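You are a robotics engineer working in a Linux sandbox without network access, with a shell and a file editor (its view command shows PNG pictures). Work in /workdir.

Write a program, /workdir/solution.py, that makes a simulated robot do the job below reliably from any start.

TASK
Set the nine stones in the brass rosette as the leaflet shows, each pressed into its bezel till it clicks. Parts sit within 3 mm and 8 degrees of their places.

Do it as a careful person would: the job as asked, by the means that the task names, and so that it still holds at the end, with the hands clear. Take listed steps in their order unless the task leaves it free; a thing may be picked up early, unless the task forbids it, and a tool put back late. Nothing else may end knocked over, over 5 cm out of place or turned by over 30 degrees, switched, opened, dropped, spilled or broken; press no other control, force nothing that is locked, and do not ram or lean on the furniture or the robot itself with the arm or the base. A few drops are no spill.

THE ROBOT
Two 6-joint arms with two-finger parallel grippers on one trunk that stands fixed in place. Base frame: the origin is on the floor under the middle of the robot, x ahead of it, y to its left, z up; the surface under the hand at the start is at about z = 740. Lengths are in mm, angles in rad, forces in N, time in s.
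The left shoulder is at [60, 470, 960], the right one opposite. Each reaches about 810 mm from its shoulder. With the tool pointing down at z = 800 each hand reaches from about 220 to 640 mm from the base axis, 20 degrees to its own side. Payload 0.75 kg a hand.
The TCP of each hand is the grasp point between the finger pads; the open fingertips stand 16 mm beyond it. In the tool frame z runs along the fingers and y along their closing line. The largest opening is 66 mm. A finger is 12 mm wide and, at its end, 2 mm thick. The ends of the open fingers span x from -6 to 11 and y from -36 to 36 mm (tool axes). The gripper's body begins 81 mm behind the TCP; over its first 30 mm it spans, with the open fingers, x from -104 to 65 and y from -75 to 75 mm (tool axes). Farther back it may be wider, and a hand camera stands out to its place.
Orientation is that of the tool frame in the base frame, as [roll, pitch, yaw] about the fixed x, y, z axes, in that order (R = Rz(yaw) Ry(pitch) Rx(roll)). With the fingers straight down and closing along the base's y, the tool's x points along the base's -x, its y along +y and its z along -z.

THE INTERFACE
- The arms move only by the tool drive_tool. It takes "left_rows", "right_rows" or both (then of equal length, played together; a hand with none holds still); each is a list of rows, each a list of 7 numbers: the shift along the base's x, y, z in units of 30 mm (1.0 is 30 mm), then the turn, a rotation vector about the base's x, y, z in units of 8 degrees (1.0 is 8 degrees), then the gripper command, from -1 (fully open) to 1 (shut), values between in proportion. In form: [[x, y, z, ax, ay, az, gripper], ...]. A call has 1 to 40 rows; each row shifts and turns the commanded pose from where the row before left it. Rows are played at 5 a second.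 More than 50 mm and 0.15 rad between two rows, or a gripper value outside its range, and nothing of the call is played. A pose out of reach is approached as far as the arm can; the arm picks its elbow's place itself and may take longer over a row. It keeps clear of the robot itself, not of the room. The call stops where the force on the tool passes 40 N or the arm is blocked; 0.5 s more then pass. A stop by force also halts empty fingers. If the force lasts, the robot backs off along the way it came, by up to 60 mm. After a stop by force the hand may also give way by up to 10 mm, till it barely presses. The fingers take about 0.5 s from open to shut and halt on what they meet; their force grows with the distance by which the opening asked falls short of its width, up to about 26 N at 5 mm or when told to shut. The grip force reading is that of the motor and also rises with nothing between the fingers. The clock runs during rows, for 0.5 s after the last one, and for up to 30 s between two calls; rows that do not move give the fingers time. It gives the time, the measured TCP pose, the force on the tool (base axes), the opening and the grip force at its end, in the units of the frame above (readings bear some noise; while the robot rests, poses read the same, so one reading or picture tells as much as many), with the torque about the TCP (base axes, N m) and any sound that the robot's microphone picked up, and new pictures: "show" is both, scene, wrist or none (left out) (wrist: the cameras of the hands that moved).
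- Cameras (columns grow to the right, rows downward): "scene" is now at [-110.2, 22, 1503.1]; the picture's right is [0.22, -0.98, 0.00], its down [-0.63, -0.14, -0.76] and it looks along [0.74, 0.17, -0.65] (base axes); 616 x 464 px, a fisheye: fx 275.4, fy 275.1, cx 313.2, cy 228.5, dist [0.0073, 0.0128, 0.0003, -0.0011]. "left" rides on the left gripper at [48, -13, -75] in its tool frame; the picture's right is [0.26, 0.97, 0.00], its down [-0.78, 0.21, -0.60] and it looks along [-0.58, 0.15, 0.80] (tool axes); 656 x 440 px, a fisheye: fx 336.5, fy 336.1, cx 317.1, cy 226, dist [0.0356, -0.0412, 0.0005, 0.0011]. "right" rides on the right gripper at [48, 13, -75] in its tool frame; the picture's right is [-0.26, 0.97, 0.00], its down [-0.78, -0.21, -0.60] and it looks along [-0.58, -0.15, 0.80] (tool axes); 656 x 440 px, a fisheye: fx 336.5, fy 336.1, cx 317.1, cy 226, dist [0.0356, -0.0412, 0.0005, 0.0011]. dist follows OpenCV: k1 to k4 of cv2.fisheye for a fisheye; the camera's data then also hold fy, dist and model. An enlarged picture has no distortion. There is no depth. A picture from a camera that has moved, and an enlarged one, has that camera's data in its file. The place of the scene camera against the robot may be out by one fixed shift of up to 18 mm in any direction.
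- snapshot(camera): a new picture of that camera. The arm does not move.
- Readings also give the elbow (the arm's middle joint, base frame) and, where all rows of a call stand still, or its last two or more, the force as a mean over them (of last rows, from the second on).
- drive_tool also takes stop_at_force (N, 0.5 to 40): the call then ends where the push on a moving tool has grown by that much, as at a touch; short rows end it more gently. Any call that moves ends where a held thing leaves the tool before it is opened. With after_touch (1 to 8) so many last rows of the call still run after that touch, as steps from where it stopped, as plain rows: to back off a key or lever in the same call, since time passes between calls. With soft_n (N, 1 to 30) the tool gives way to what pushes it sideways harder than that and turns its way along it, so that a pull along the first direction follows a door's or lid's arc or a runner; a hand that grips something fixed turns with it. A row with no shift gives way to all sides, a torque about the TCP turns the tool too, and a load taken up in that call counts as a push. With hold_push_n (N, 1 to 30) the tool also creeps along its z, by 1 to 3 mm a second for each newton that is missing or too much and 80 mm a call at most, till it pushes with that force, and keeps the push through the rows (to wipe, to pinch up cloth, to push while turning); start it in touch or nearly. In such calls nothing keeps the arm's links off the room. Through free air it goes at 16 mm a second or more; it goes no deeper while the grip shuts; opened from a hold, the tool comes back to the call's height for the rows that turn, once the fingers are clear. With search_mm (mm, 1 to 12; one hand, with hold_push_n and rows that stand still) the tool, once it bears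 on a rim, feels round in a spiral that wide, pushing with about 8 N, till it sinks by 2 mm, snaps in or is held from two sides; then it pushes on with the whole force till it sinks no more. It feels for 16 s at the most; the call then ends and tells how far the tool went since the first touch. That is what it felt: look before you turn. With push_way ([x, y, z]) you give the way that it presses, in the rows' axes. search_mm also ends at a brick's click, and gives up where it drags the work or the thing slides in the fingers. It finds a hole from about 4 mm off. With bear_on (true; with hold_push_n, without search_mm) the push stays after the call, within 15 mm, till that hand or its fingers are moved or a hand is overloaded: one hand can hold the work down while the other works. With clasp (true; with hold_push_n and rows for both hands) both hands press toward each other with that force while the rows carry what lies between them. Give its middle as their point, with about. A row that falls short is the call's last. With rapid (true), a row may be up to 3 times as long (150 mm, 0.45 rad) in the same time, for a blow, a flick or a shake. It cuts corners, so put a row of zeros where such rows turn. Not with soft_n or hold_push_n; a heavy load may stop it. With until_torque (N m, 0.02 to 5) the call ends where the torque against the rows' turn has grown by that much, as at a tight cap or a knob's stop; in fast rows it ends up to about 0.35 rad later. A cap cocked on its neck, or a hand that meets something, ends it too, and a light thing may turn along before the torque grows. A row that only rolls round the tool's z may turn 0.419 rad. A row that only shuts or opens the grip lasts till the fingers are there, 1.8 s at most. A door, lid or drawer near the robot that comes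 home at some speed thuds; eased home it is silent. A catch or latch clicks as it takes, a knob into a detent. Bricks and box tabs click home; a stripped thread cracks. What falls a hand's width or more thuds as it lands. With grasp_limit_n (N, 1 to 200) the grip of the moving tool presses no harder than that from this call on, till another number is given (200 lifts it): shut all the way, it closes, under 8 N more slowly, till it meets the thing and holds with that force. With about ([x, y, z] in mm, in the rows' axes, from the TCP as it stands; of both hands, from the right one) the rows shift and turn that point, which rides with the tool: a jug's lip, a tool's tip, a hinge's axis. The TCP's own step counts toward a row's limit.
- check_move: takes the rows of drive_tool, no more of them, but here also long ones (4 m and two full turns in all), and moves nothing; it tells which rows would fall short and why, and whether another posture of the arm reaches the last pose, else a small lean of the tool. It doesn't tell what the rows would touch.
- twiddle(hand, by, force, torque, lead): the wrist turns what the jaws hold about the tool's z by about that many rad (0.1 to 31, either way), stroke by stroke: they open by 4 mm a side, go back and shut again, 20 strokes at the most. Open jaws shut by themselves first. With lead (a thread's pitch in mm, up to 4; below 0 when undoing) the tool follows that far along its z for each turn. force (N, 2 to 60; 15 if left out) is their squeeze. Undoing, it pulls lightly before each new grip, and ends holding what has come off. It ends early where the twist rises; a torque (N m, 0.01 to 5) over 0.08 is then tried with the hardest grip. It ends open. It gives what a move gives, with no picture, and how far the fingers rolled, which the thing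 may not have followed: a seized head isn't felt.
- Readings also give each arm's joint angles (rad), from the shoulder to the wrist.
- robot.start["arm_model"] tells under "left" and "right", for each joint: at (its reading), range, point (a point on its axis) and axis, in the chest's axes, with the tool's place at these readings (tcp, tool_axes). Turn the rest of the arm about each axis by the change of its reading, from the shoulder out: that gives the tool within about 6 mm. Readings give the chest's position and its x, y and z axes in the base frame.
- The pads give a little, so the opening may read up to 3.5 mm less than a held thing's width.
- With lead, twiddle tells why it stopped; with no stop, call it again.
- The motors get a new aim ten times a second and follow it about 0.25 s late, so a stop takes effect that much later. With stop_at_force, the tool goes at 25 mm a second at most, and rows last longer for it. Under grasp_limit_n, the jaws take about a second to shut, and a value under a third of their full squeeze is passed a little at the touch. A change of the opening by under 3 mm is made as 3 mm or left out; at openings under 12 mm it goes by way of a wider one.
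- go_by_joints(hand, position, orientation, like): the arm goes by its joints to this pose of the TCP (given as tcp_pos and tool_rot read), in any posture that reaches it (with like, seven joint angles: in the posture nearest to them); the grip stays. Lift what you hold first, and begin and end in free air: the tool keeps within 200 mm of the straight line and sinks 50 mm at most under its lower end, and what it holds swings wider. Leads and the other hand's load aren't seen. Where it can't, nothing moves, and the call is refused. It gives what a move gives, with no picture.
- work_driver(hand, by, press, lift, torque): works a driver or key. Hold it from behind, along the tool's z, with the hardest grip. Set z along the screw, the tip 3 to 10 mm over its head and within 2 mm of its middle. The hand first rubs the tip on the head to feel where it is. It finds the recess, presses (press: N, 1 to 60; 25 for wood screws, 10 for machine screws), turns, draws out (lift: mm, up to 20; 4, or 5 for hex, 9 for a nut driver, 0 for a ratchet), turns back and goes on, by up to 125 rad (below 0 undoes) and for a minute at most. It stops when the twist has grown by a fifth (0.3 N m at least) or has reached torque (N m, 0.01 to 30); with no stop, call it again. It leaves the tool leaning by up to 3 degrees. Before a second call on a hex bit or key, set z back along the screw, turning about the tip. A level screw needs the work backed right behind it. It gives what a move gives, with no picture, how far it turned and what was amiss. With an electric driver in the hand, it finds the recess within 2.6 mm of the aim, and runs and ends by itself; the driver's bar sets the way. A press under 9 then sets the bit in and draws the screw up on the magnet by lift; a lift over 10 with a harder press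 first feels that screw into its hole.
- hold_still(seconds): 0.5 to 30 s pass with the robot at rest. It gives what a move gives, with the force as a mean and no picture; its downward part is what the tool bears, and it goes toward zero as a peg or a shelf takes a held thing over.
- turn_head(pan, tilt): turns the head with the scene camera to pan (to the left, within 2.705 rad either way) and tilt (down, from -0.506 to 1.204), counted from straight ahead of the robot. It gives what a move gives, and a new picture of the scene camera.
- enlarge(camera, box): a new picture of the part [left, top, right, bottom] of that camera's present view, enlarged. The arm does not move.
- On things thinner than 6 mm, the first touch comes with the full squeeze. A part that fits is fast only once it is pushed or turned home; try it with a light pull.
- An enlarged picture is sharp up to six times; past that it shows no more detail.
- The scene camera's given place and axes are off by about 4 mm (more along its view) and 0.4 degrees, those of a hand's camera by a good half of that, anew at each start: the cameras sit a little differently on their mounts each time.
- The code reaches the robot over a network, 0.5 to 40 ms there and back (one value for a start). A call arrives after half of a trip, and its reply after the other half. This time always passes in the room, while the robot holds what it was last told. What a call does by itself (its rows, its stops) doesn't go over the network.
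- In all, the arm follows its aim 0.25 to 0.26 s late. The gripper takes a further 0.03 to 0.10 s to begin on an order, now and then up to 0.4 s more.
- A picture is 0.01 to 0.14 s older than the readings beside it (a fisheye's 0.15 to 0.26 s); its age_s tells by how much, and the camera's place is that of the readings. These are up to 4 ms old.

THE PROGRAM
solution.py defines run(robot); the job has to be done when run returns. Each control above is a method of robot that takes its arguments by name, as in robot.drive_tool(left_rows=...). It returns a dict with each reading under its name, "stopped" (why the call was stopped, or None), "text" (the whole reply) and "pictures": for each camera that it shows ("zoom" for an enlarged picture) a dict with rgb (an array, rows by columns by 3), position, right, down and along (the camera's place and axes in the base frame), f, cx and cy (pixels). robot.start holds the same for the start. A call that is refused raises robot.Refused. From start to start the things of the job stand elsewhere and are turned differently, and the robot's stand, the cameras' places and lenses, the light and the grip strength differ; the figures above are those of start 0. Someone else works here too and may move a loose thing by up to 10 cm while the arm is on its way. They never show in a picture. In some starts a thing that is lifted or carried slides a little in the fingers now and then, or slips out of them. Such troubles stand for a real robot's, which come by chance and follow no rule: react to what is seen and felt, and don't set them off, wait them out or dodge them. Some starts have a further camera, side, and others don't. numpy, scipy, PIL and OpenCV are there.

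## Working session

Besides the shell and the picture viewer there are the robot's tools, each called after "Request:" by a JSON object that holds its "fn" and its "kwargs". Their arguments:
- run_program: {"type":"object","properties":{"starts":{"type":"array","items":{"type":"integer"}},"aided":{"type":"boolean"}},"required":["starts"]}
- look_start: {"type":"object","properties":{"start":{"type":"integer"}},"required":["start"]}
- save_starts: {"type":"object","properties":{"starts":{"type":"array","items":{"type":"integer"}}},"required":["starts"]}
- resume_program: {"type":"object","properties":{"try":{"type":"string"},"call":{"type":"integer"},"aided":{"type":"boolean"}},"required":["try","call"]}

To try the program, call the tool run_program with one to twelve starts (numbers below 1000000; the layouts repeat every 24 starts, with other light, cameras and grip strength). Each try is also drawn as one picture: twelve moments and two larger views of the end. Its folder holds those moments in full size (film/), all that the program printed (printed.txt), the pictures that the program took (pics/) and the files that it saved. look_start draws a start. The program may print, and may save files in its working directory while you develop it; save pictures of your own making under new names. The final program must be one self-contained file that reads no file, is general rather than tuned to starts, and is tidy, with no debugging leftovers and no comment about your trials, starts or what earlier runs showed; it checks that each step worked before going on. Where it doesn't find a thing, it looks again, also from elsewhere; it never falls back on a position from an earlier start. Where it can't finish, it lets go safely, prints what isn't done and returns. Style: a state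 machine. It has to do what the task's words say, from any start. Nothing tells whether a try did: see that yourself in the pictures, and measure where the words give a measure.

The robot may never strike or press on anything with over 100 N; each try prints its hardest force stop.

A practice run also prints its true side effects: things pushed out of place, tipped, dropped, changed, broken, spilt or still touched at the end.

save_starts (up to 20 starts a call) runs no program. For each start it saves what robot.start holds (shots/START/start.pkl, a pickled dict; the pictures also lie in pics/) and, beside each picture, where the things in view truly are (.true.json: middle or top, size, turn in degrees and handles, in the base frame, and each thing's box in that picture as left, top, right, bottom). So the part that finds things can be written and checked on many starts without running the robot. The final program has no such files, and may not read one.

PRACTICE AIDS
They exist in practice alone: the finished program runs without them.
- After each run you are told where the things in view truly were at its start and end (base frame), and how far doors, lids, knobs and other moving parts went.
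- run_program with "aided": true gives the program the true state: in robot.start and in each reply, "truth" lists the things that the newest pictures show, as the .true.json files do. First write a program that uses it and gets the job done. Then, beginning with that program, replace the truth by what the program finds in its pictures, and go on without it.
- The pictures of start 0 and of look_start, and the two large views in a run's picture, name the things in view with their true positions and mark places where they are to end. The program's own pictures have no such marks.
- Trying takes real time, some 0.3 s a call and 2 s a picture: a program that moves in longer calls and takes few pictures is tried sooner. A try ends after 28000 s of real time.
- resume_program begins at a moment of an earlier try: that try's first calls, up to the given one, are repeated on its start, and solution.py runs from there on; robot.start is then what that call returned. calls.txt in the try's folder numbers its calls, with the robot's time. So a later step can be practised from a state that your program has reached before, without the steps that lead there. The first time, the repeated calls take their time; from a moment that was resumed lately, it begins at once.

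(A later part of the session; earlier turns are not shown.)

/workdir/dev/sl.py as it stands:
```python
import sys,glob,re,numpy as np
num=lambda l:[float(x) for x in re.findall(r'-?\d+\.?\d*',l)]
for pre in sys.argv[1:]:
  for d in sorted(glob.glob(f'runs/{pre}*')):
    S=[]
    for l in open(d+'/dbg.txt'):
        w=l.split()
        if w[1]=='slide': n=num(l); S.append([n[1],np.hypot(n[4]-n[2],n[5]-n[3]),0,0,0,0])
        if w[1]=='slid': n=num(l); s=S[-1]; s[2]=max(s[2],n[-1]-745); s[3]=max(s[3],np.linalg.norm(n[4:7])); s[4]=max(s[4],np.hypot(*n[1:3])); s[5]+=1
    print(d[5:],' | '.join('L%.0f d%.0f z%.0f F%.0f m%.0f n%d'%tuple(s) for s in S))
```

Request:
{"fn": "run_program", "kwargs": {"starts": [121,122,125,126,129,130,131,132,134,136,147,151]}}

```text
start 121: the program ran to its end; ended at 948 s after 880 calls; force stops 0; side effects: none; picture: runs/050_start121/film.png
truly, at the start (base frame, mm): turquoise drop stone middle [397.0, 319.0, 748.0], turned 64.0 degrees; carnelian square stone middle [532.0, -102.0, 749.0], turned -113.0 degrees; lapis oval stone middle [351.0, 8.0, 749.0], turned 49.0 degrees; citrine triangle stone middle [362.0, 167.0, 749.0], turned 100.0 degrees; jade oblong stone middle [334.0, -86.0, 749.0], turned 90.0 degrees; rose quartz marquise stone middle [533.0, -166.0, 749.0], turned -145.0 degrees; onyx hexagon stone middle [531.0, 209.0, 749.0], turned -18.0 degrees; glass eye cabochon middle [675.0, 151.0, 749.0], turned 0.0 degrees; brass rosette middle [520.0, 40.0, 745.0], turned -90.0 degrees; citrine shade middle [455.0, -1010.0, 776.0], turned -90.0 degrees
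truly, at the end (base frame, mm): turquoise drop stone middle [579.0, 39.0, 754.0], turned -91.0 degrees; carnelian square stone middle [557.0, -7.0, 754.0], turned -1.0 degrees; lapis oval stone middle [510.0, -26.0, 754.0], turned 90.0 degrees; citrine triangle stone middle [464.0, -8.0, 754.0], turned 149.0 degrees; jade oblong stone middle [445.0, 40.0, 754.0], turned 89.0 degrees; rose quartz marquise stone middle [464.0, 87.0, 754.0], turned -90.0 degrees; onyx hexagon stone middle [511.0, 106.0, 754.0], turned -31.0 degrees; amethyst trapeze stone middle [559.0, 87.0, 754.0], turned -91.0 degrees; glass eye cabochon middle [511.0, 40.0, 754.0], turned -46.0 degrees
All nine stones have clicked in.
The rosette lies 1 mm from where it lay at first.

start 122: the program ran to its end; ended at 1207 s after 1094 calls; force stops 0; side effects: none; picture: runs/050_start122/film.png
truly, at the start (base frame, mm): turquoise drop stone middle [589.0, 211.0, 748.0], turned 29.0 degrees; carnelian square stone middle [549.0, -218.0, 749.0], turned 141.0 degrees; lapis oval stone middle [314.0, -258.0, 749.0], turned 38.0 degrees; citrine triangle stone middle [633.0, 153.0, 749.0], turned -21.0 degrees; jade oblong stone middle [541.0, 151.0, 749.0], turned -148.0 degrees; rose quartz marquise stone middle [667.0, -198.0, 749.0], turned 30.0 degrees; onyx hexagon stone middle [439.0, 164.0, 749.0], turned -144.0 degrees; amethyst trapeze stone middle [488.0, -336.0, 748.0], turned -78.0 degrees; glass eye cabochon middle [551.0, 93.0, 749.0], turned 127.0 degrees; brass rosette middle [520.0, -60.0, 745.0], turned -90.0 degrees
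truly, at the end (base frame, mm): turquoise drop stone middle [579.0, -60.0, 754.0], turned -90.0 degrees; carnelian square stone middle [557.0, -106.0, 754.0], turned -179.0 degrees; lapis oval stone middle [511.0, -126.0, 754.0], turned 91.0 degrees; citrine triangle stone middle [462.0, -107.0, 754.0], turned 30.0 degrees; jade oblong stone middle [444.0, -61.0, 754.0], turned 90.0 degrees; rose quartz marquise stone middle [463.0, -14.0, 754.0], turned 91.0 degrees; onyx hexagon stone middle [510.0, 6.0, 754.0], turned -149.0 degrees; amethyst trapeze stone middle [558.0, -12.0, 754.0], turned -90.0 degrees; glass eye cabochon middle [510.0, -60.0, 754.0], turned 96.0 degrees
Setback: the lapis oval has slid in the fingers
Setback: the citrine triangle isn't where it was
Setback: the citrine triangle has slid in the fingers
Setback: the rosette doesn't follow the hand
All nine stones have clicked in.
The rosette lies 0 mm from where it lay at first.

start 125: the program ran to its end; ended at 1099 s after 999 calls; force stops 0; side effects: none; picture: runs/050_start125/film.png
truly, at the start (base frame, mm): turquoise drop stone middle [392.0, 311.0, 748.0], turned 118.0 degrees; carnelian square stone middle [555.0, -127.0, 749.0], turned 23.0 degrees; lapis oval stone middle [570.0, -236.0, 749.0], turned 38.0 degrees; citrine triangle stone middle [352.0, 159.0, 749.0], turned 29.0 degrees; jade oblong stone middle [486.0, 327.0, 749.0], turned 149.0 degrees; rose quartz marquise stone middle [321.0, -125.0, 749.0], turned 164.0 degrees; onyx hexagon stone middle [439.0, 188.0, 749.0], turned -72.0 degrees; amethyst trapeze stone middle [629.0, -109.0, 748.0], turned 6.0 degrees; glass eye cabochon middle [340.0, 64.0, 749.0], turned -85.0 degrees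; brass rosette middle [520.0, 40.0, 745.0], turned -90.0 degrees
truly, at the end (base frame, mm): turquoise drop stone middle [579.0, 39.0, 754.0], turned -91.0 degrees; carnelian square stone middle [557.0, -8.0, 754.0], turned 89.0 degrees; lapis oval stone middle [510.0, -27.0, 754.0], turned 89.0 degrees; citrine triangle stone middle [462.0, -7.0, 754.0], turned 30.0 degrees; jade oblong stone middle [444.0, 40.0, 754.0], turned 90.0 degrees; rose quartz marquise stone middle [464.0, 86.0, 754.0], turned -90.0 degrees; onyx hexagon stone middle [511.0, 105.0, 754.0], turned 29.0 degrees; amethyst trapeze stone middle [559.0, 87.0, 754.0], turned -91.0 degrees; glass eye cabochon middle [510.0, 39.0, 754.0], turned -62.0 degrees
Setback: the jade oblong has slid in the fingers
Setback: the turquoise drop has slid in the fingers
Setback: the onyx hexagon isn't where it was
Setback: the carnelian square has slid in the fingers
All nine stones have clicked in.
The rosette lies 1 mm from where it lay at first.

start 126: the program ran to its end; ended at 1045 s after 906 calls; force stops 0; side effects: none; picture: runs/050_start126/film.png
truly, at the start (base frame, mm): turquoise drop stone middle [575.0, 224.0, 748.0], turned 142.0 degrees; carnelian square stone middle [231.0, -226.0, 749.0], turned -109.0 degrees; lapis oval stone middle [321.0, -159.0, 749.0], turned -98.0 degrees; citrine triangle stone middle [611.0, 70.0, 749.0], turned 116.0 degrees; jade oblong stone middle [544.0, 108.0, 749.0], turned 114.0 degrees; rose quartz marquise stone middle [596.0, -385.0, 749.0], turned -156.0 degrees; onyx hexagon stone middle [478.0, 94.0, 749.0], turned 43.0 degrees; amethyst trapeze stone middle [389.0, -308.0, 748.0], turned 20.0 degrees;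 glass eye cabochon middle [368.0, 176.0, 749.0], turned 132.0 degrees; brass rosette middle [520.0, -110.0, 745.0], turned -90.0 degrees
truly, at the end (base frame, mm): turquoise drop stone middle [579.0, -109.0, 754.0], turned -90.0 degrees; carnelian square stone middle [557.0, -156.0, 754.0], turned 90.0 degrees; lapis oval stone middle [511.0, -176.0, 754.0], turned -89.0 degrees; citrine triangle stone middle [464.0, -158.0, 754.0], turned 151.0 degrees; jade oblong stone middle [444.0, -110.0, 754.0], turned 90.0 degrees; rose quartz marquise stone middle [463.0, -63.0, 754.0], turned -89.0 degrees; onyx hexagon stone middle [510.0, -44.0, 754.0], turned 30.0 degrees; amethyst trapeze stone middle [558.0, -61.0, 754.0], turned -89.0 degrees; glass eye cabochon middle [510.0, -110.0, 754.0], turned 96.0 degrees
Setback: the carnelian square isn't where it was
Setback: the carnelian square has slid in the fingers
All nine stones have clicked in.
The rosette lies 1 mm from where it lay at first.

start 129: the program ran to its end; ended at 977 s after 869 calls; force stops 0; side effects: none; picture: runs/050_start129/film.png
truly, at the start (base frame, mm): turquoise drop stone middle [488.0, 131.0, 748.0], turned -154.0 degrees; carnelian square stone middle [589.0, -287.0, 749.0], turned -111.0 degrees; lapis oval stone middle [283.0, -176.0, 749.0], turned -21.0 degrees; citrine triangle stone middle [252.0, 27.0, 749.0], turned 82.0 degrees; jade oblong stone middle [350.0, 36.0, 749.0], turned -54.0 degrees; rose quartz marquise stone middle [367.0, -117.0, 749.0], turned -3.0 degrees; onyx hexagon stone middle [543.0, 263.0, 749.0], turned 87.0 degrees; amethyst trapeze stone middle [348.0, -283.0, 748.0], turned 130.0 degrees; glass eye cabochon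 middle [675.0, 184.0, 749.0], turned -9.0 degrees; brass rosette middle [520.0, -60.0, 745.0], turned -90.0 degrees
truly, at the end (base frame, mm): turquoise drop stone middle [578.0, -62.0, 754.0], turned -91.0 degrees; carnelian square stone middle [557.0, -109.0, 754.0], turned -90.0 degrees; lapis oval stone middle [510.0, -128.0, 754.0], turned 91.0 degrees; citrine triangle stone middle [464.0, -110.0, 754.0], turned 149.0 degrees; jade oblong stone middle [444.0, -62.0, 754.0], turned -90.0 degrees; rose quartz marquise stone middle [464.0, -15.0, 754.0], turned -91.0 degrees; onyx hexagon stone middle [510.0, 4.0, 754.0], turned 30.0 degrees; amethyst trapeze stone middle [558.0, -14.0, 754.0], turned -90.0 degrees; glass eye cabochon middle [510.0, -62.0, 754.0], turned -60.0 degrees
Setback: the turquoise drop isn't where it was
Setback: the amethyst trapeze has slid in the fingers
All nine stones have clicked in.
The rosette lies 2 mm from where it lay at first.

start 130: the program ran to its end; ended at 1230 s after 1140 calls; force stops 0; side effects: none; picture: runs/050_start130/film.png
truly, at the start (base frame, mm): turquoise drop stone middle [349.0, -40.0, 748.0], turned -120.0 degrees; carnelian square stone middle [611.0, -141.0, 749.0], turned -23.0 degrees; lapis oval stone middle [397.0, -176.0, 749.0], turned 121.0 degrees; citrine triangle stone middle [625.0, 306.0, 749.0], turned -120.0 degrees; jade oblong stone middle [676.0, 166.0, 749.0], turned -133.0 degrees; rose quartz marquise stone middle [330.0, 60.0, 749.0], turned 33.0 degrees; onyx hexagon stone middle [356.0, 128.0, 749.0], turned 98.0 degrees; amethyst trapeze stone middle [502.0, -189.0, 748.0], turned -45.0 degrees; glass eye cabochon middle [456.0, 292.0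, 749.0], turned -8.0 degrees; brass rosette middle [520.0, 40.0, 745.0], turned -90.0 degrees
truly, at the end (base frame, mm): turquoise drop stone middle [579.0, 40.0, 754.0], turned -89.0 degrees; carnelian square stone middle [558.0, -6.0, 754.0], turned 90.0 degrees; lapis oval stone middle [511.0, -26.0, 754.0], turned 90.0 degrees; citrine triangle stone middle [465.0, -9.0, 754.0], turned 150.0 degrees; jade oblong stone middle [445.0, 40.0, 754.0], turned -89.0 degrees; rose quartz marquise stone middle [464.0, 86.0, 754.0], turned -89.0 degrees; onyx hexagon stone middle [511.0, 106.0, 754.0], turned -29.0 degrees; amethyst trapeze stone middle [559.0, 88.0, 754.0], turned -89.0 degrees; glass eye cabochon middle [511.0, 40.0, 754.0], turned -28.0 degrees
Setback: the jade oblong has slid in the fingers
Setback: the onyx hexagon has slid in the fingers
Setback: the onyx hexagon has slid in the fingers
Setback: the rose quartz marquise has slid in the fingers
All nine stones have clicked in.
The rosette lies 1 mm from where it lay at first.

start 131: the program ran to its end; ended at 1041 s after 956 calls; force stops 0; side effects: none; picture: runs/050_start131/film.png
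truly, at the start (base frame, mm): turquoise drop stone middle [414.0, 275.0, 748.0], turned -147.0 degrees; carnelian square stone middle [367.0, -127.0, 749.0], turned -158.0 degrees; lapis oval stone middle [291.0, 6.0, 749.0], turned -160.0 degrees; citrine triangle stone middle [415.0, 345.0, 749.0], turned 11.0 degrees; jade oblong stone middle [500.0, -105.0, 749.0], turned 159.0 degrees; rose quartz marquise stone middle [573.0, -219.0, 749.0], turned 32.0 degrees; onyx hexagon stone middle [342.0, 82.0, 749.0], turned -62.0 degrees; amethyst trapeze stone middle [477.0, 200.0, 748.0], turned -82.0 degrees; glass eye cabochon middle [586.0, 240.0, 749.0], turned 116.0 degrees; brass rosette middle [520.0, 40.0, 745.0], turned -90.0 degrees
truly, at the end (base frame, mm): turquoise drop stone middle [577.0, 39.0, 754.0], turned -90.0 degrees; carnelian square stone middle [556.0, -8.0, 754.0], turned -91.0 degrees; lapis oval stone middle [509.0, -27.0, 754.0], turned 90.0 degrees; citrine triangle stone middle [460.0, -7.0, 754.0], turned 31.0 degrees; jade oblong stone middle [443.0, 39.0, 754.0], turned -90.0 degrees; rose quartz marquise stone middle [463.0, 86.0, 754.0], turned 90.0 degrees; onyx hexagon stone middle [509.0, 105.0, 754.0], turned -90.0 degrees; amethyst trapeze stone middle [557.0, 87.0, 754.0], turned -90.0 degrees; glass eye cabochon middle [509.0, 39.0, 754.0], turned 105.0 degrees
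Setback: the glass eye isn't where it was
All nine stones have clicked in.
The rosette lies 1 mm from where it lay at first.

start 132: the program ran to its end; ended at 1415 s after 1215 calls; force stops 0; side effects: none; picture: runs/050_start132/film.png
truly, at the start (base frame, mm): turquoise drop stone middle [595.0, 81.0, 748.0], turned 161.0 degrees; carnelian square stone middle [459.0, -269.0, 749.0], turned 69.0 degrees; lapis oval stone middle [337.0, -152.0, 749.0], turned 80.0 degrees; citrine triangle stone middle [531.0, 99.0, 749.0], turned 72.0 degrees; jade oblong stone middle [369.0, 102.0, 749.0], turned 108.0 degrees; rose quartz marquise stone middle [505.0, -201.0, 749.0], turned -166.0 degrees; onyx hexagon stone middle [511.0, 203.0, 749.0], turned -127.0 degrees; amethyst trapeze stone middle [537.0, -311.0, 748.0], turned 33.0 degrees; glass eye cabochon middle [502.0, 318.0, 749.0], turned 85.0 degrees; brass rosette middle [520.0, -60.0, 745.0], turned -90.0 degrees
truly, at the end (base frame, mm): turquoise drop stone middle [574.0, -59.0, 754.0], turned -91.0 degrees; carnelian square stone middle [553.0, -105.0, 754.0], turned 0.0 degrees; lapis oval stone middle [506.0, -125.0, 754.0], turned 90.0 degrees; citrine triangle stone middle [458.0, -105.0, 754.0], turned 30.0 degrees; jade oblong stone middle [440.0, -59.0, 754.0], turned 90.0 degrees; rose quartz marquise stone middle [459.0, -12.0, 754.0], turned -91.0 degrees; onyx hexagon stone middle [506.0, 7.0, 754.0], turned -149.0 degrees; amethyst trapeze stone middle [554.0, -10.0, 754.0], turned -90.0 degrees; glass eye cabochon middle [506.0, -59.0, 754.0], turned 34.0 degrees
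Setback: the lapis oval isn't where it was
Setback: the turquoise drop has slid in the fingers
Setback: the turquoise drop has slid in the fingers
Setback: the turquoise drop has slid in the fingers
Setback: the turquoise drop has slid in the fingers
Setback: the carnelian square has slid in the fingers
Setback: the amethyst trapeze has slid in the fingers
Setback: the rosette doesn't follow the hand
Setback: the rosette doesn't follow the hand
Setback: the rosette doesn't follow the hand
All nine stones have clicked in.
The rosette lies 4 mm from where it lay at first.

start 134: the program ran to its end; ended at 1001 s after 949 calls; force stops 0; side effects: none; picture: runs/050_start134/film.png
truly, at the start (base frame, mm): turquoise drop stone middle [419.0, 226.0, 748.0], turned -15.0 degrees; carnelian square stone middle [553.0, -241.0, 749.0], turned 30.0 degrees; lapis oval stone middle [370.0, -176.0, 749.0], turned 97.0 degrees; citrine triangle stone middle [669.0, 75.0, 749.0], turned -133.0 degrees; jade oblong stone middle [479.0, 153.0, 749.0], turned -41.0 degrees; rose quartz marquise stone middle [493.0, -235.0, 749.0], turned -109.0 degrees; onyx hexagon stone middle [432.0, 74.0, 749.0], turned 125.0 degrees; amethyst trapeze stone middle [378.0, -295.0, 748.0], turned -101.0 degrees; glass eye cabochon middle [588.0, 210.0, 749.0], turned 90.0 degrees; brass rosette middle [520.0, -60.0, 745.0], turned -90.0 degrees
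truly, at the end (base frame, mm): turquoise drop stone middle [578.0, -59.0, 754.0], turned -89.0 degrees; carnelian square stone middle [557.0, -106.0, 754.0], turned 0.0 degrees; lapis oval stone middle [510.0, -125.0, 754.0], turned 90.0 degrees; citrine triangle stone middle [464.0, -108.0, 754.0], turned 151.0 degrees; jade oblong stone middle [444.0, -60.0, 754.0], turned -90.0 degrees; rose quartz marquise stone middle [463.0, -13.0, 754.0], turned -90.0 degrees; onyx hexagon stone middle [509.0, 7.0, 754.0], turned 90.0 degrees; amethyst trapeze stone middle [558.0, -11.0, 754.0], turned -90.0 degrees; glass eye cabochon middle [510.0, -59.0, 754.0], turned 21.0 degrees
Setback: the lapis oval isn't where it was
Setback: the amethyst trapeze doesn't lie as it seemed to
All nine stones have clicked in.
The rosette lies 1 mm from where it lay at first.

start 136: the program ran to its end; ended at 1020 s after 918 calls; force stops 0; side effects: none; picture: runs/050_start136/film.png
truly, at the start (base frame, mm): turquoise drop stone middle [358.0, 7.0, 748.0], turned -37.0 degrees; carnelian square stone middle [494.0, -324.0, 749.0], turned -146.0 degrees; lapis oval stone middle [570.0, -193.0, 749.0], turned -153.0 degrees; citrine triangle stone middle [542.0, 214.0, 749.0], turned 10.0 degrees; jade oblong stone middle [522.0, 87.0, 749.0], turned 80.0 degrees; rose quartz marquise stone middle [667.0, -262.0, 749.0], turned -176.0 degrees; onyx hexagon stone middle [371.0, -52.0, 749.0], turned 137.0 degrees; amethyst trapeze stone middle [619.0, -349.0, 748.0], turned -122.0 degrees; glass eye cabochon middle [486.0, 158.0, 749.0], turned 153.0 degrees; brass rosette middle [520.0, -60.0, 745.0], turned -90.0 degrees
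truly, at the end (base frame, mm): turquoise drop stone middle [579.0, -61.0, 754.0], turned -90.0 degrees; carnelian square stone middle [557.0, -108.0, 754.0], turned -90.0 degrees; lapis oval stone middle [510.0, -127.0, 754.0], turned 91.0 degrees; citrine triangle stone middle [462.0, -107.0, 754.0], turned 30.0 degrees; jade oblong stone middle [445.0, -61.0, 754.0], turned 90.0 degrees; rose quartz marquise stone middle [464.0, -14.0, 754.0], turned -89.0 degrees; onyx hexagon stone middle [511.0, 5.0, 754.0], turned 150.0 degrees; amethyst trapeze stone middle [559.0, -13.0, 754.0], turned -90.0 degrees; glass eye cabochon middle [511.0, -61.0, 754.0], turned 108.0 degrees
Setback: the lapis oval has slid in the fingers
Setback: the lapis oval has slid in the fingers
Setback: the citrine triangle has slid in the fingers
All nine stones have clicked in.
The rosette lies 1 mm from where it lay at first.

start 147: the program ran to its end; ended at 1047 s after 956 calls; force stops 0; side effects: none; picture: runs/050_start147/film.png
truly, at the start (base frame, mm): turquoise drop stone middle [534.0, 260.0, 748.0], turned -17.0 degrees; carnelian square stone middle [418.0, -112.0, 749.0], turned 8.0 degrees; lapis oval stone middle [416.0, -9.0, 749.0], turned -83.0 degrees; citrine triangle stone middle [540.0, 120.0, 749.0], turned 0.0 degrees; jade oblong stone middle [454.0, 207.0, 749.0], turned 7.0 degrees; rose quartz marquise stone middle [602.0, -194.0, 749.0], turned 33.0 degrees; onyx hexagon stone middle [459.0, 155.0, 749.0], turned 8.0 degrees; amethyst trapeze stone middle [491.0, -188.0, 748.0], turned 157.0 degrees; glass eye cabochon middle [361.0, 61.0, 749.0], turned 176.0 degrees; brass rosette middle [570.0, -10.0, 745.0], turned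 -90.0 degrees
truly, at the end (base frame, mm): turquoise drop stone middle [628.0, -9.0, 754.0], turned -89.0 degrees; carnelian square stone middle [607.0, -56.0, 754.0], turned 91.0 degrees; lapis oval stone middle [561.0, -76.0, 754.0], turned -91.0 degrees; citrine triangle stone middle [515.0, -56.0, 754.0], turned -90.0 degrees; jade oblong stone middle [494.0, -10.0, 754.0], turned 91.0 degrees; rose quartz marquise stone middle [513.0, 36.0, 754.0], turned 91.0 degrees; onyx hexagon stone middle [560.0, 56.0, 754.0], turned -29.0 degrees; amethyst trapeze stone middle [608.0, 39.0, 754.0], turned -90.0 degrees; glass eye cabochon middle [560.0, -10.0, 754.0], turned 159.0 degrees
All nine stones have clicked in.
The rosette lies 0 mm from where it lay at first.

start 151: the program ran to its end; ended at 952 s after 870 calls; force stops 0; side effects: none; picture: runs/050_start151/film.png
truly, at the start (base frame, mm): turquoise drop stone middle [350.0, 355.0, 748.0], turned -2.0 degrees; carnelian square stone middle [605.0, -103.0, 749.0], turned 1.0 degrees; lapis oval stone middle [491.0, -229.0, 749.0], turned -159.0 degrees; citrine triangle stone middle [469.0, 274.0, 749.0], turned -45.0 degrees; jade oblong stone middle [347.0, 14.0, 749.0], turned 13.0 degrees; rose quartz marquise stone middle [456.0, 169.0, 749.0], turned 68.0 degrees; onyx hexagon stone middle [619.0, 183.0, 749.0], turned 97.0 degrees; amethyst trapeze stone middle [668.0, 76.0, 748.0], turned 78.0 degrees; glass eye cabochon middle [602.0, 238.0, 749.0], turned -89.0 degrees; brass rosette middle [520.0, 40.0, 745.0], turned -90.0 degrees
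truly, at the end (base frame, mm): turquoise drop stone middle [577.0, 39.0, 754.0], turned -90.0 degrees; carnelian square stone middle [556.0, -8.0, 754.0], turned 0.0 degrees; lapis oval stone middle [509.0, -27.0, 754.0], turned -89.0 degrees; citrine triangle stone middle [464.0, -6.0, 754.0], turned -90.0 degrees; jade oblong stone middle [443.0, 39.0, 754.0], turned -89.0 degrees; rose quartz marquise stone middle [463.0, 86.0, 754.0], turned -91.0 degrees; onyx hexagon stone middle [509.0, 105.0, 754.0], turned -30.0 degrees; amethyst trapeze stone middle [557.0, 87.0, 754.0], turned -90.0 degrees; glass eye cabochon middle [509.0, 39.0, 754.0], turned 93.0 degrees
Setback: the onyx hexagon isn't where it was
All nine stones have clicked in.
The rosette lies 1 mm from where it lay at first.
```

```bash
cd /workdir && rm -rf dev_bak050 && mkdir dev_bak050 && cp dev/p[0-9].py dev_bak050/; grep -h " reach " runs/050*/dbg.txt | tr -d '[]' | awk '{printf "%s %d/%d z%d F%.0f; ", substr($3,1,1),$5,$6,$10,$13}'; echo; grep -h " lower" runs/050*/dbg.txt; python3 dev/sl.py 050 | cut -c5-260; a=$(grep -n "PRESS citrine" runs/050_start132/dbg.txt | cut -d: -f1); tail -n +$a runs/050_start132/dbg.txt | grep -E " slid|SETBACK|gripped" | cut -c1-120 | head -40
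```

```text
l 1185/433 z822 F4; r 1224/439 z794 F1; l 1207/450 z800 F1; r 1230/414 z795 F1; l 1220/439 z796 F1; r 1219/443 z800 F1; l 1225/429 z796 F1; r 1228/429 z795 F1; l 1223/452 z793 F0; r 1234/425 z799 F-1; l 1194/431 z816 F3; r 1206/472 z795 F1; l 1219/428 z795 F1; r 1229/428 z795 F0; l 1215/433 z801 F1; r 1220/437 z794 F0; l 1228/442 z791 F0; r 1222/393 z813 F2; l 1218/448 z796 F1; r 1219/450 z789 F1; l 1216/436 z797 F2; r 1197/436 z812 F4; l 1218/426 z798 F1; r 1229/444 z789 F-0; 
start121 L14 d128 z1 F11 m4 n4 | L14 d119 z1 F10 m7 n2 | L14 d68 z1 F12 m6 n2 | L14 d17 z1 F13 m6 n3
start122 L8 d110 z2 F13 m12 n3 | L0 d27 z0 F10 m10 n4 | L8 d115 z1 F11 m11 n3 | L8 d34 z1 F13 m14 n3 | L8 d3 z1 F14 m17 n10 | L8 d9 z1 F18 m32 n5 | L8 d6 z1 F16 m28 n7
start125 L14 d165 z2 F12 m16 n6 | L14 d163 z2 F10 m17 n3 | L14 d88 z2 F10 m21 n3 | L14 d12 z1 F14 m20 n7 | L14 d3 z2 F13 m17 n10
start126 L0 d75 z0 F14 m15 n3 | L0 d75 z0 F14 m7 n4
start129 L8 d148 z2 F11 m14 n7 | L8 d143 z1 F11 m19 n5 | L8 d6 z1 F14 m24 n9 | L8 d26 z1 F12 m25 n3 | L8 d2 z1 F14 m5 n4
start130 L14 d135 z2 F11 m6 n5 | L14 d134 z2 F10 m11 n3 | L14 d53 z2 F12 m9 n2 | L14 d6 z2 F12 m6 n3 | L14 d6 z2 F11 m22 n7 | L14 d4 z2 F11 m19 n7 | L14 d3 z2 F12 m12 n6 | L14 d4 z2 F13 m18 n8
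start131 L14 d145 z2 F12 m11 n4 | L0 d28 z1 F9 m14 n5 | L14 d146 z2 F10 m10 n2 | L14 d99 z1 F12 m10 n3 | L14 d18 z1 F13 m21 n10
start132 L8 d121 z1 F13 m5 n5 | L8 d123 z1 F14 m13 n4 | L8 d12 z1 F15 m11 n5 | L8 d12 z1 F20 m32 n3 | L8 d12 z1 F16 m31 n3 | L8 d12 z1 F12 m28 n5 | L8 d6 z1 F12 m23 n7 | L8 d11 z1 F20 m29 n3 | L8 d9 z1 F7 m8 n2
start134 L8 d118 z2 F11 m4 n6 | L8 d119 z1 F12 m10 n3 | L8 d40 z1 F11 m10 n6
start136 L8 d137 z1 F12 m5 n5 | L8 d138 z1 F10 m8 n2 | L8 d87 z1 F13 m14 n3 | L8 d7 z1 F15 m15 n8
start147 L25 d199 z3 F12 m11 n7 | L25 d197 z3 F9 m11 n3 | L30 d115 z3 F10 m12 n2 | L30 d66 z3 F11 m17 n4
start151 L14 d130 z2 F11 m2 n6 | L14 d132 z2 F11 m7 n3 | L14 d49 z2 F13 m6 n3
1003 slide right lean 8.00 [ 403.62 -121.11] [512.9  -64.65]
1017 gripped 43.20 [1.22 1.36 5.1 ]
1018 slid [10.72  0.55  6.08] [-8.18 -6.46  1.24] 43.00 ease 5.71 crept 0.00 z 746.07
1020 slid [12.89 -1.96  6.86] [-9.17 -6.29  2.09] 43.00 ease 0.74 crept 2.12 z 746.03
1022 slid [10.54 -0.42  8.15] [-9.47 -7.13  0.1 ] 43.00 ease 1.25 crept 4.80 z 746.00
1024 slid [11.21 -2.66  8.17] [-11.45  -8.85   0.55] 43.00 ease 0.06 crept 4.76 z 746.04
1031 slide right lean 8.00 [500.96 -68.06] [512.9  -64.65]
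1044 gripped 43.20 [-3.56 -2.99  4.37]
1045 slid [7.13 0.4  5.68] [-11.43  -8.96   4.01] 43.20 ease 5.38 crept 0.00 z 745.95
1047 slid [ 8.17 -0.92  8.11] [-11.67  -8.71   2.18] 43.20 ease 2.41 crept 1.25 z 745.92
1049 slid [ 9.83 -1.95  9.43] [-11.81  -8.34  -0.01] 43.20 ease 1.31 crept 1.32 z 745.92
1051 slid [10.81 -3.16  9.43] [-11.88  -8.22   0.26] 43.20 ease 0.00 crept 1.43 z 745.91
1053 slid [2.47 5.64 9.59] [-6.45 -5.66 -9.81] 43.20 ease 0.16 crept 1.54 z 745.92
1060 slide right lean 8.00 [520.49 -73.48] [512.9  -64.65]
1073 gripped 43.20 [0.44 0.73 2.23]
1074 slid [-7.14  7.95  0.16] [-8.67 -9.48 14.89] 43.20 ease 0.01 crept 0.00 z 746.23
1076 slid [-13.63  16.24   4.38] [7.21 1.67 2.34] 43.20 ease 4.00 crept 0.41 z 746.01
1078 slid [-20.36  24.38   5.82] [-0.6  -8.52  9.82] 43.20 ease 1.40 crept 0.28 z 745.97
1079 SETBACK the rosette doesn't follow the hand
1084 slide right lean 8.00 [520.29 -73.59] [512.9  -64.65]
1096 gripped 43.20 [0.87 0.4  0.91]
1097 slid [-6.96  8.17  0.23] [-7.45 -8.25 12.09] 43.20 ease 0.12 crept 0.00 z 746.09
1099 slid [-13.37  16.41   4.35] [ 1.7 -2.5  0.4] 43.20 ease 4.00 crept 0.23 z 745.97
1101 slid [-19.23  24.48   4.68] [ -5.01 -11.13   8.11] 43.20 ease 0.24 crept 0.17 z 745.88
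1102 SETBACK the rosette doesn't follow the hand
1107 slide right lean 8.00 [520.12 -73.76] [512.9  -64.65]
1119 gripped 43.20 [0.49 1.4  6.88]
1120 slid [-6.4   8.2   0.35] [-3.57 -4.63  8.78] 43.20 ease 0.25 crept 0.00 z 745.94
1122 slid [-11.37  16.07   4.18] [-4.95 -8.12 -1.56] 43.20 ease 4.00 crept 0.47 z 746.11
1124 slid [-13.43  19.57   4.23] [-6.36 -9.82 -0.42] 43.20 ease 0.00 crept 0.61 z 746.06
1126 slid [-15.59  22.96   4.34] [-3.35 -8.1   1.06] 43.20 ease 0.00 crept 0.44 z 745.95
1128 slid [-11.79  17.87   5.18] [-6.61 -9.65 -1.97] 43.20 ease 0.64 crept 0.60 z 745.75
1135 slide right lean 8.00 [509.27 -60.5 ] [512.9  -64.65]
1147 gripped 43.20 [-1.89 -2.14  2.98]
1148 slid [ 3.37 -3.74  0.2 ] [2.98 3.85 0.29] 43.20 ease 0.00 crept 0.00 z 745.94
1150 slid [ 6.48 -6.95  0.27] [-3.95 -1.12 -5.33] 43.20 ease 0.17 crept 0.31 z 746.04
1152 slid [ 9.69 -9.8   0.16] [-3.3  -0.12 -0.79] 43.20 ease 0.00 crept 0.48 z 746.15
1154 slid [ 12.71 -12.68   0.16] [-5.52 -1.02  1.85] 43.20 ease 0.00 crept 0.51 z 746.16
1156 slid [ 15.67 -15.66   1.29] [-10.72  -4.39   0.45] 43.20 ease 1.11 crept 0.55 z 746.13
1158 slid [ 16.49 -16.21   1.56] [-6.14 -1.08  4.73] 43.20 ease 0.27 crept 0.72 z 746.13
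```

```bash
cd /workdir && ls && ls dev && wc -l dev/p*.py solution.py && cat dev/mk.sh && diff -rq dev dev_bak050 | head
```

```text
dev
dev_bak015
dev_bak017
dev_bak024
dev_bak032
dev_bak035
dev_bak040
dev_bak041
dev_bak042
dev_bak043
dev_bak050
pics
runs
shots
solution.py
start0
cal.py
col.py
core.py
dk.py
e1.py
e10.py
e2.py
e3.py
e4.py
e5.py
e6.py
e7.py
e8.py
e9.py
ed.py
final_023.py
fits2.pkl
g0.py
gs.py
hook.py
hz.py
hz2.py
ins.py
layouts.pkl
lib0.py
lim.py
lim2.py
lint.py
load.py
m1.py
m2.py
mk.sh
mont.py
moves.py
ob.py
ortho.py
p1.py
p2.py
p3.py
p4.py
p5.py
p6.py
pl.py
pl2.py
pl3.py
plansim.py
plot.py
risk.py
s1.py
sb.py
show.py
sim.py
sim2.py
sl.py
stats.py
story.py
t1.py
t10.py
t11.py
t12.py
t13.py
t14.py
t15.py
t16.py
t17.py
t18.py
t19.py
t2.py
t20.py
t3.py
t4.py
t5.py
t6.py
t7.py
t8.py
t9.py
tp.py
tq.py
tq2.py
tr.py
   331 dev/p1.py
   355 dev/p2.py
   296 dev/p3.py
   166 dev/p4.py
   217 dev/p5.py
   428 dev/p6.py
    28 dev/pl.py
    30 dev/pl2.py
    24 dev/pl3.py
    29 dev/plansim.py
    14 dev/plot.py
  1823 solution.py
  3741 total
#!/bin/bash
cd /workdir; cat dev/p[0-9].py dev/hook.py > dev/core.py
if [ "$1" == "final" ]; then cat dev/p[0-9].py | grep -v '#dbg$' > solution.py; else cat dev/core.py $1 > solution.py; fi
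Only in dev: cal.py
Only in dev: col.py
Only in dev: core.py
Only in dev: dk.py
Only in dev: e1.py
Only in dev: e10.py
Only in dev: e2.py
Only in dev: e3.py
Only in dev: e4.py
Only in dev: e5.py
```

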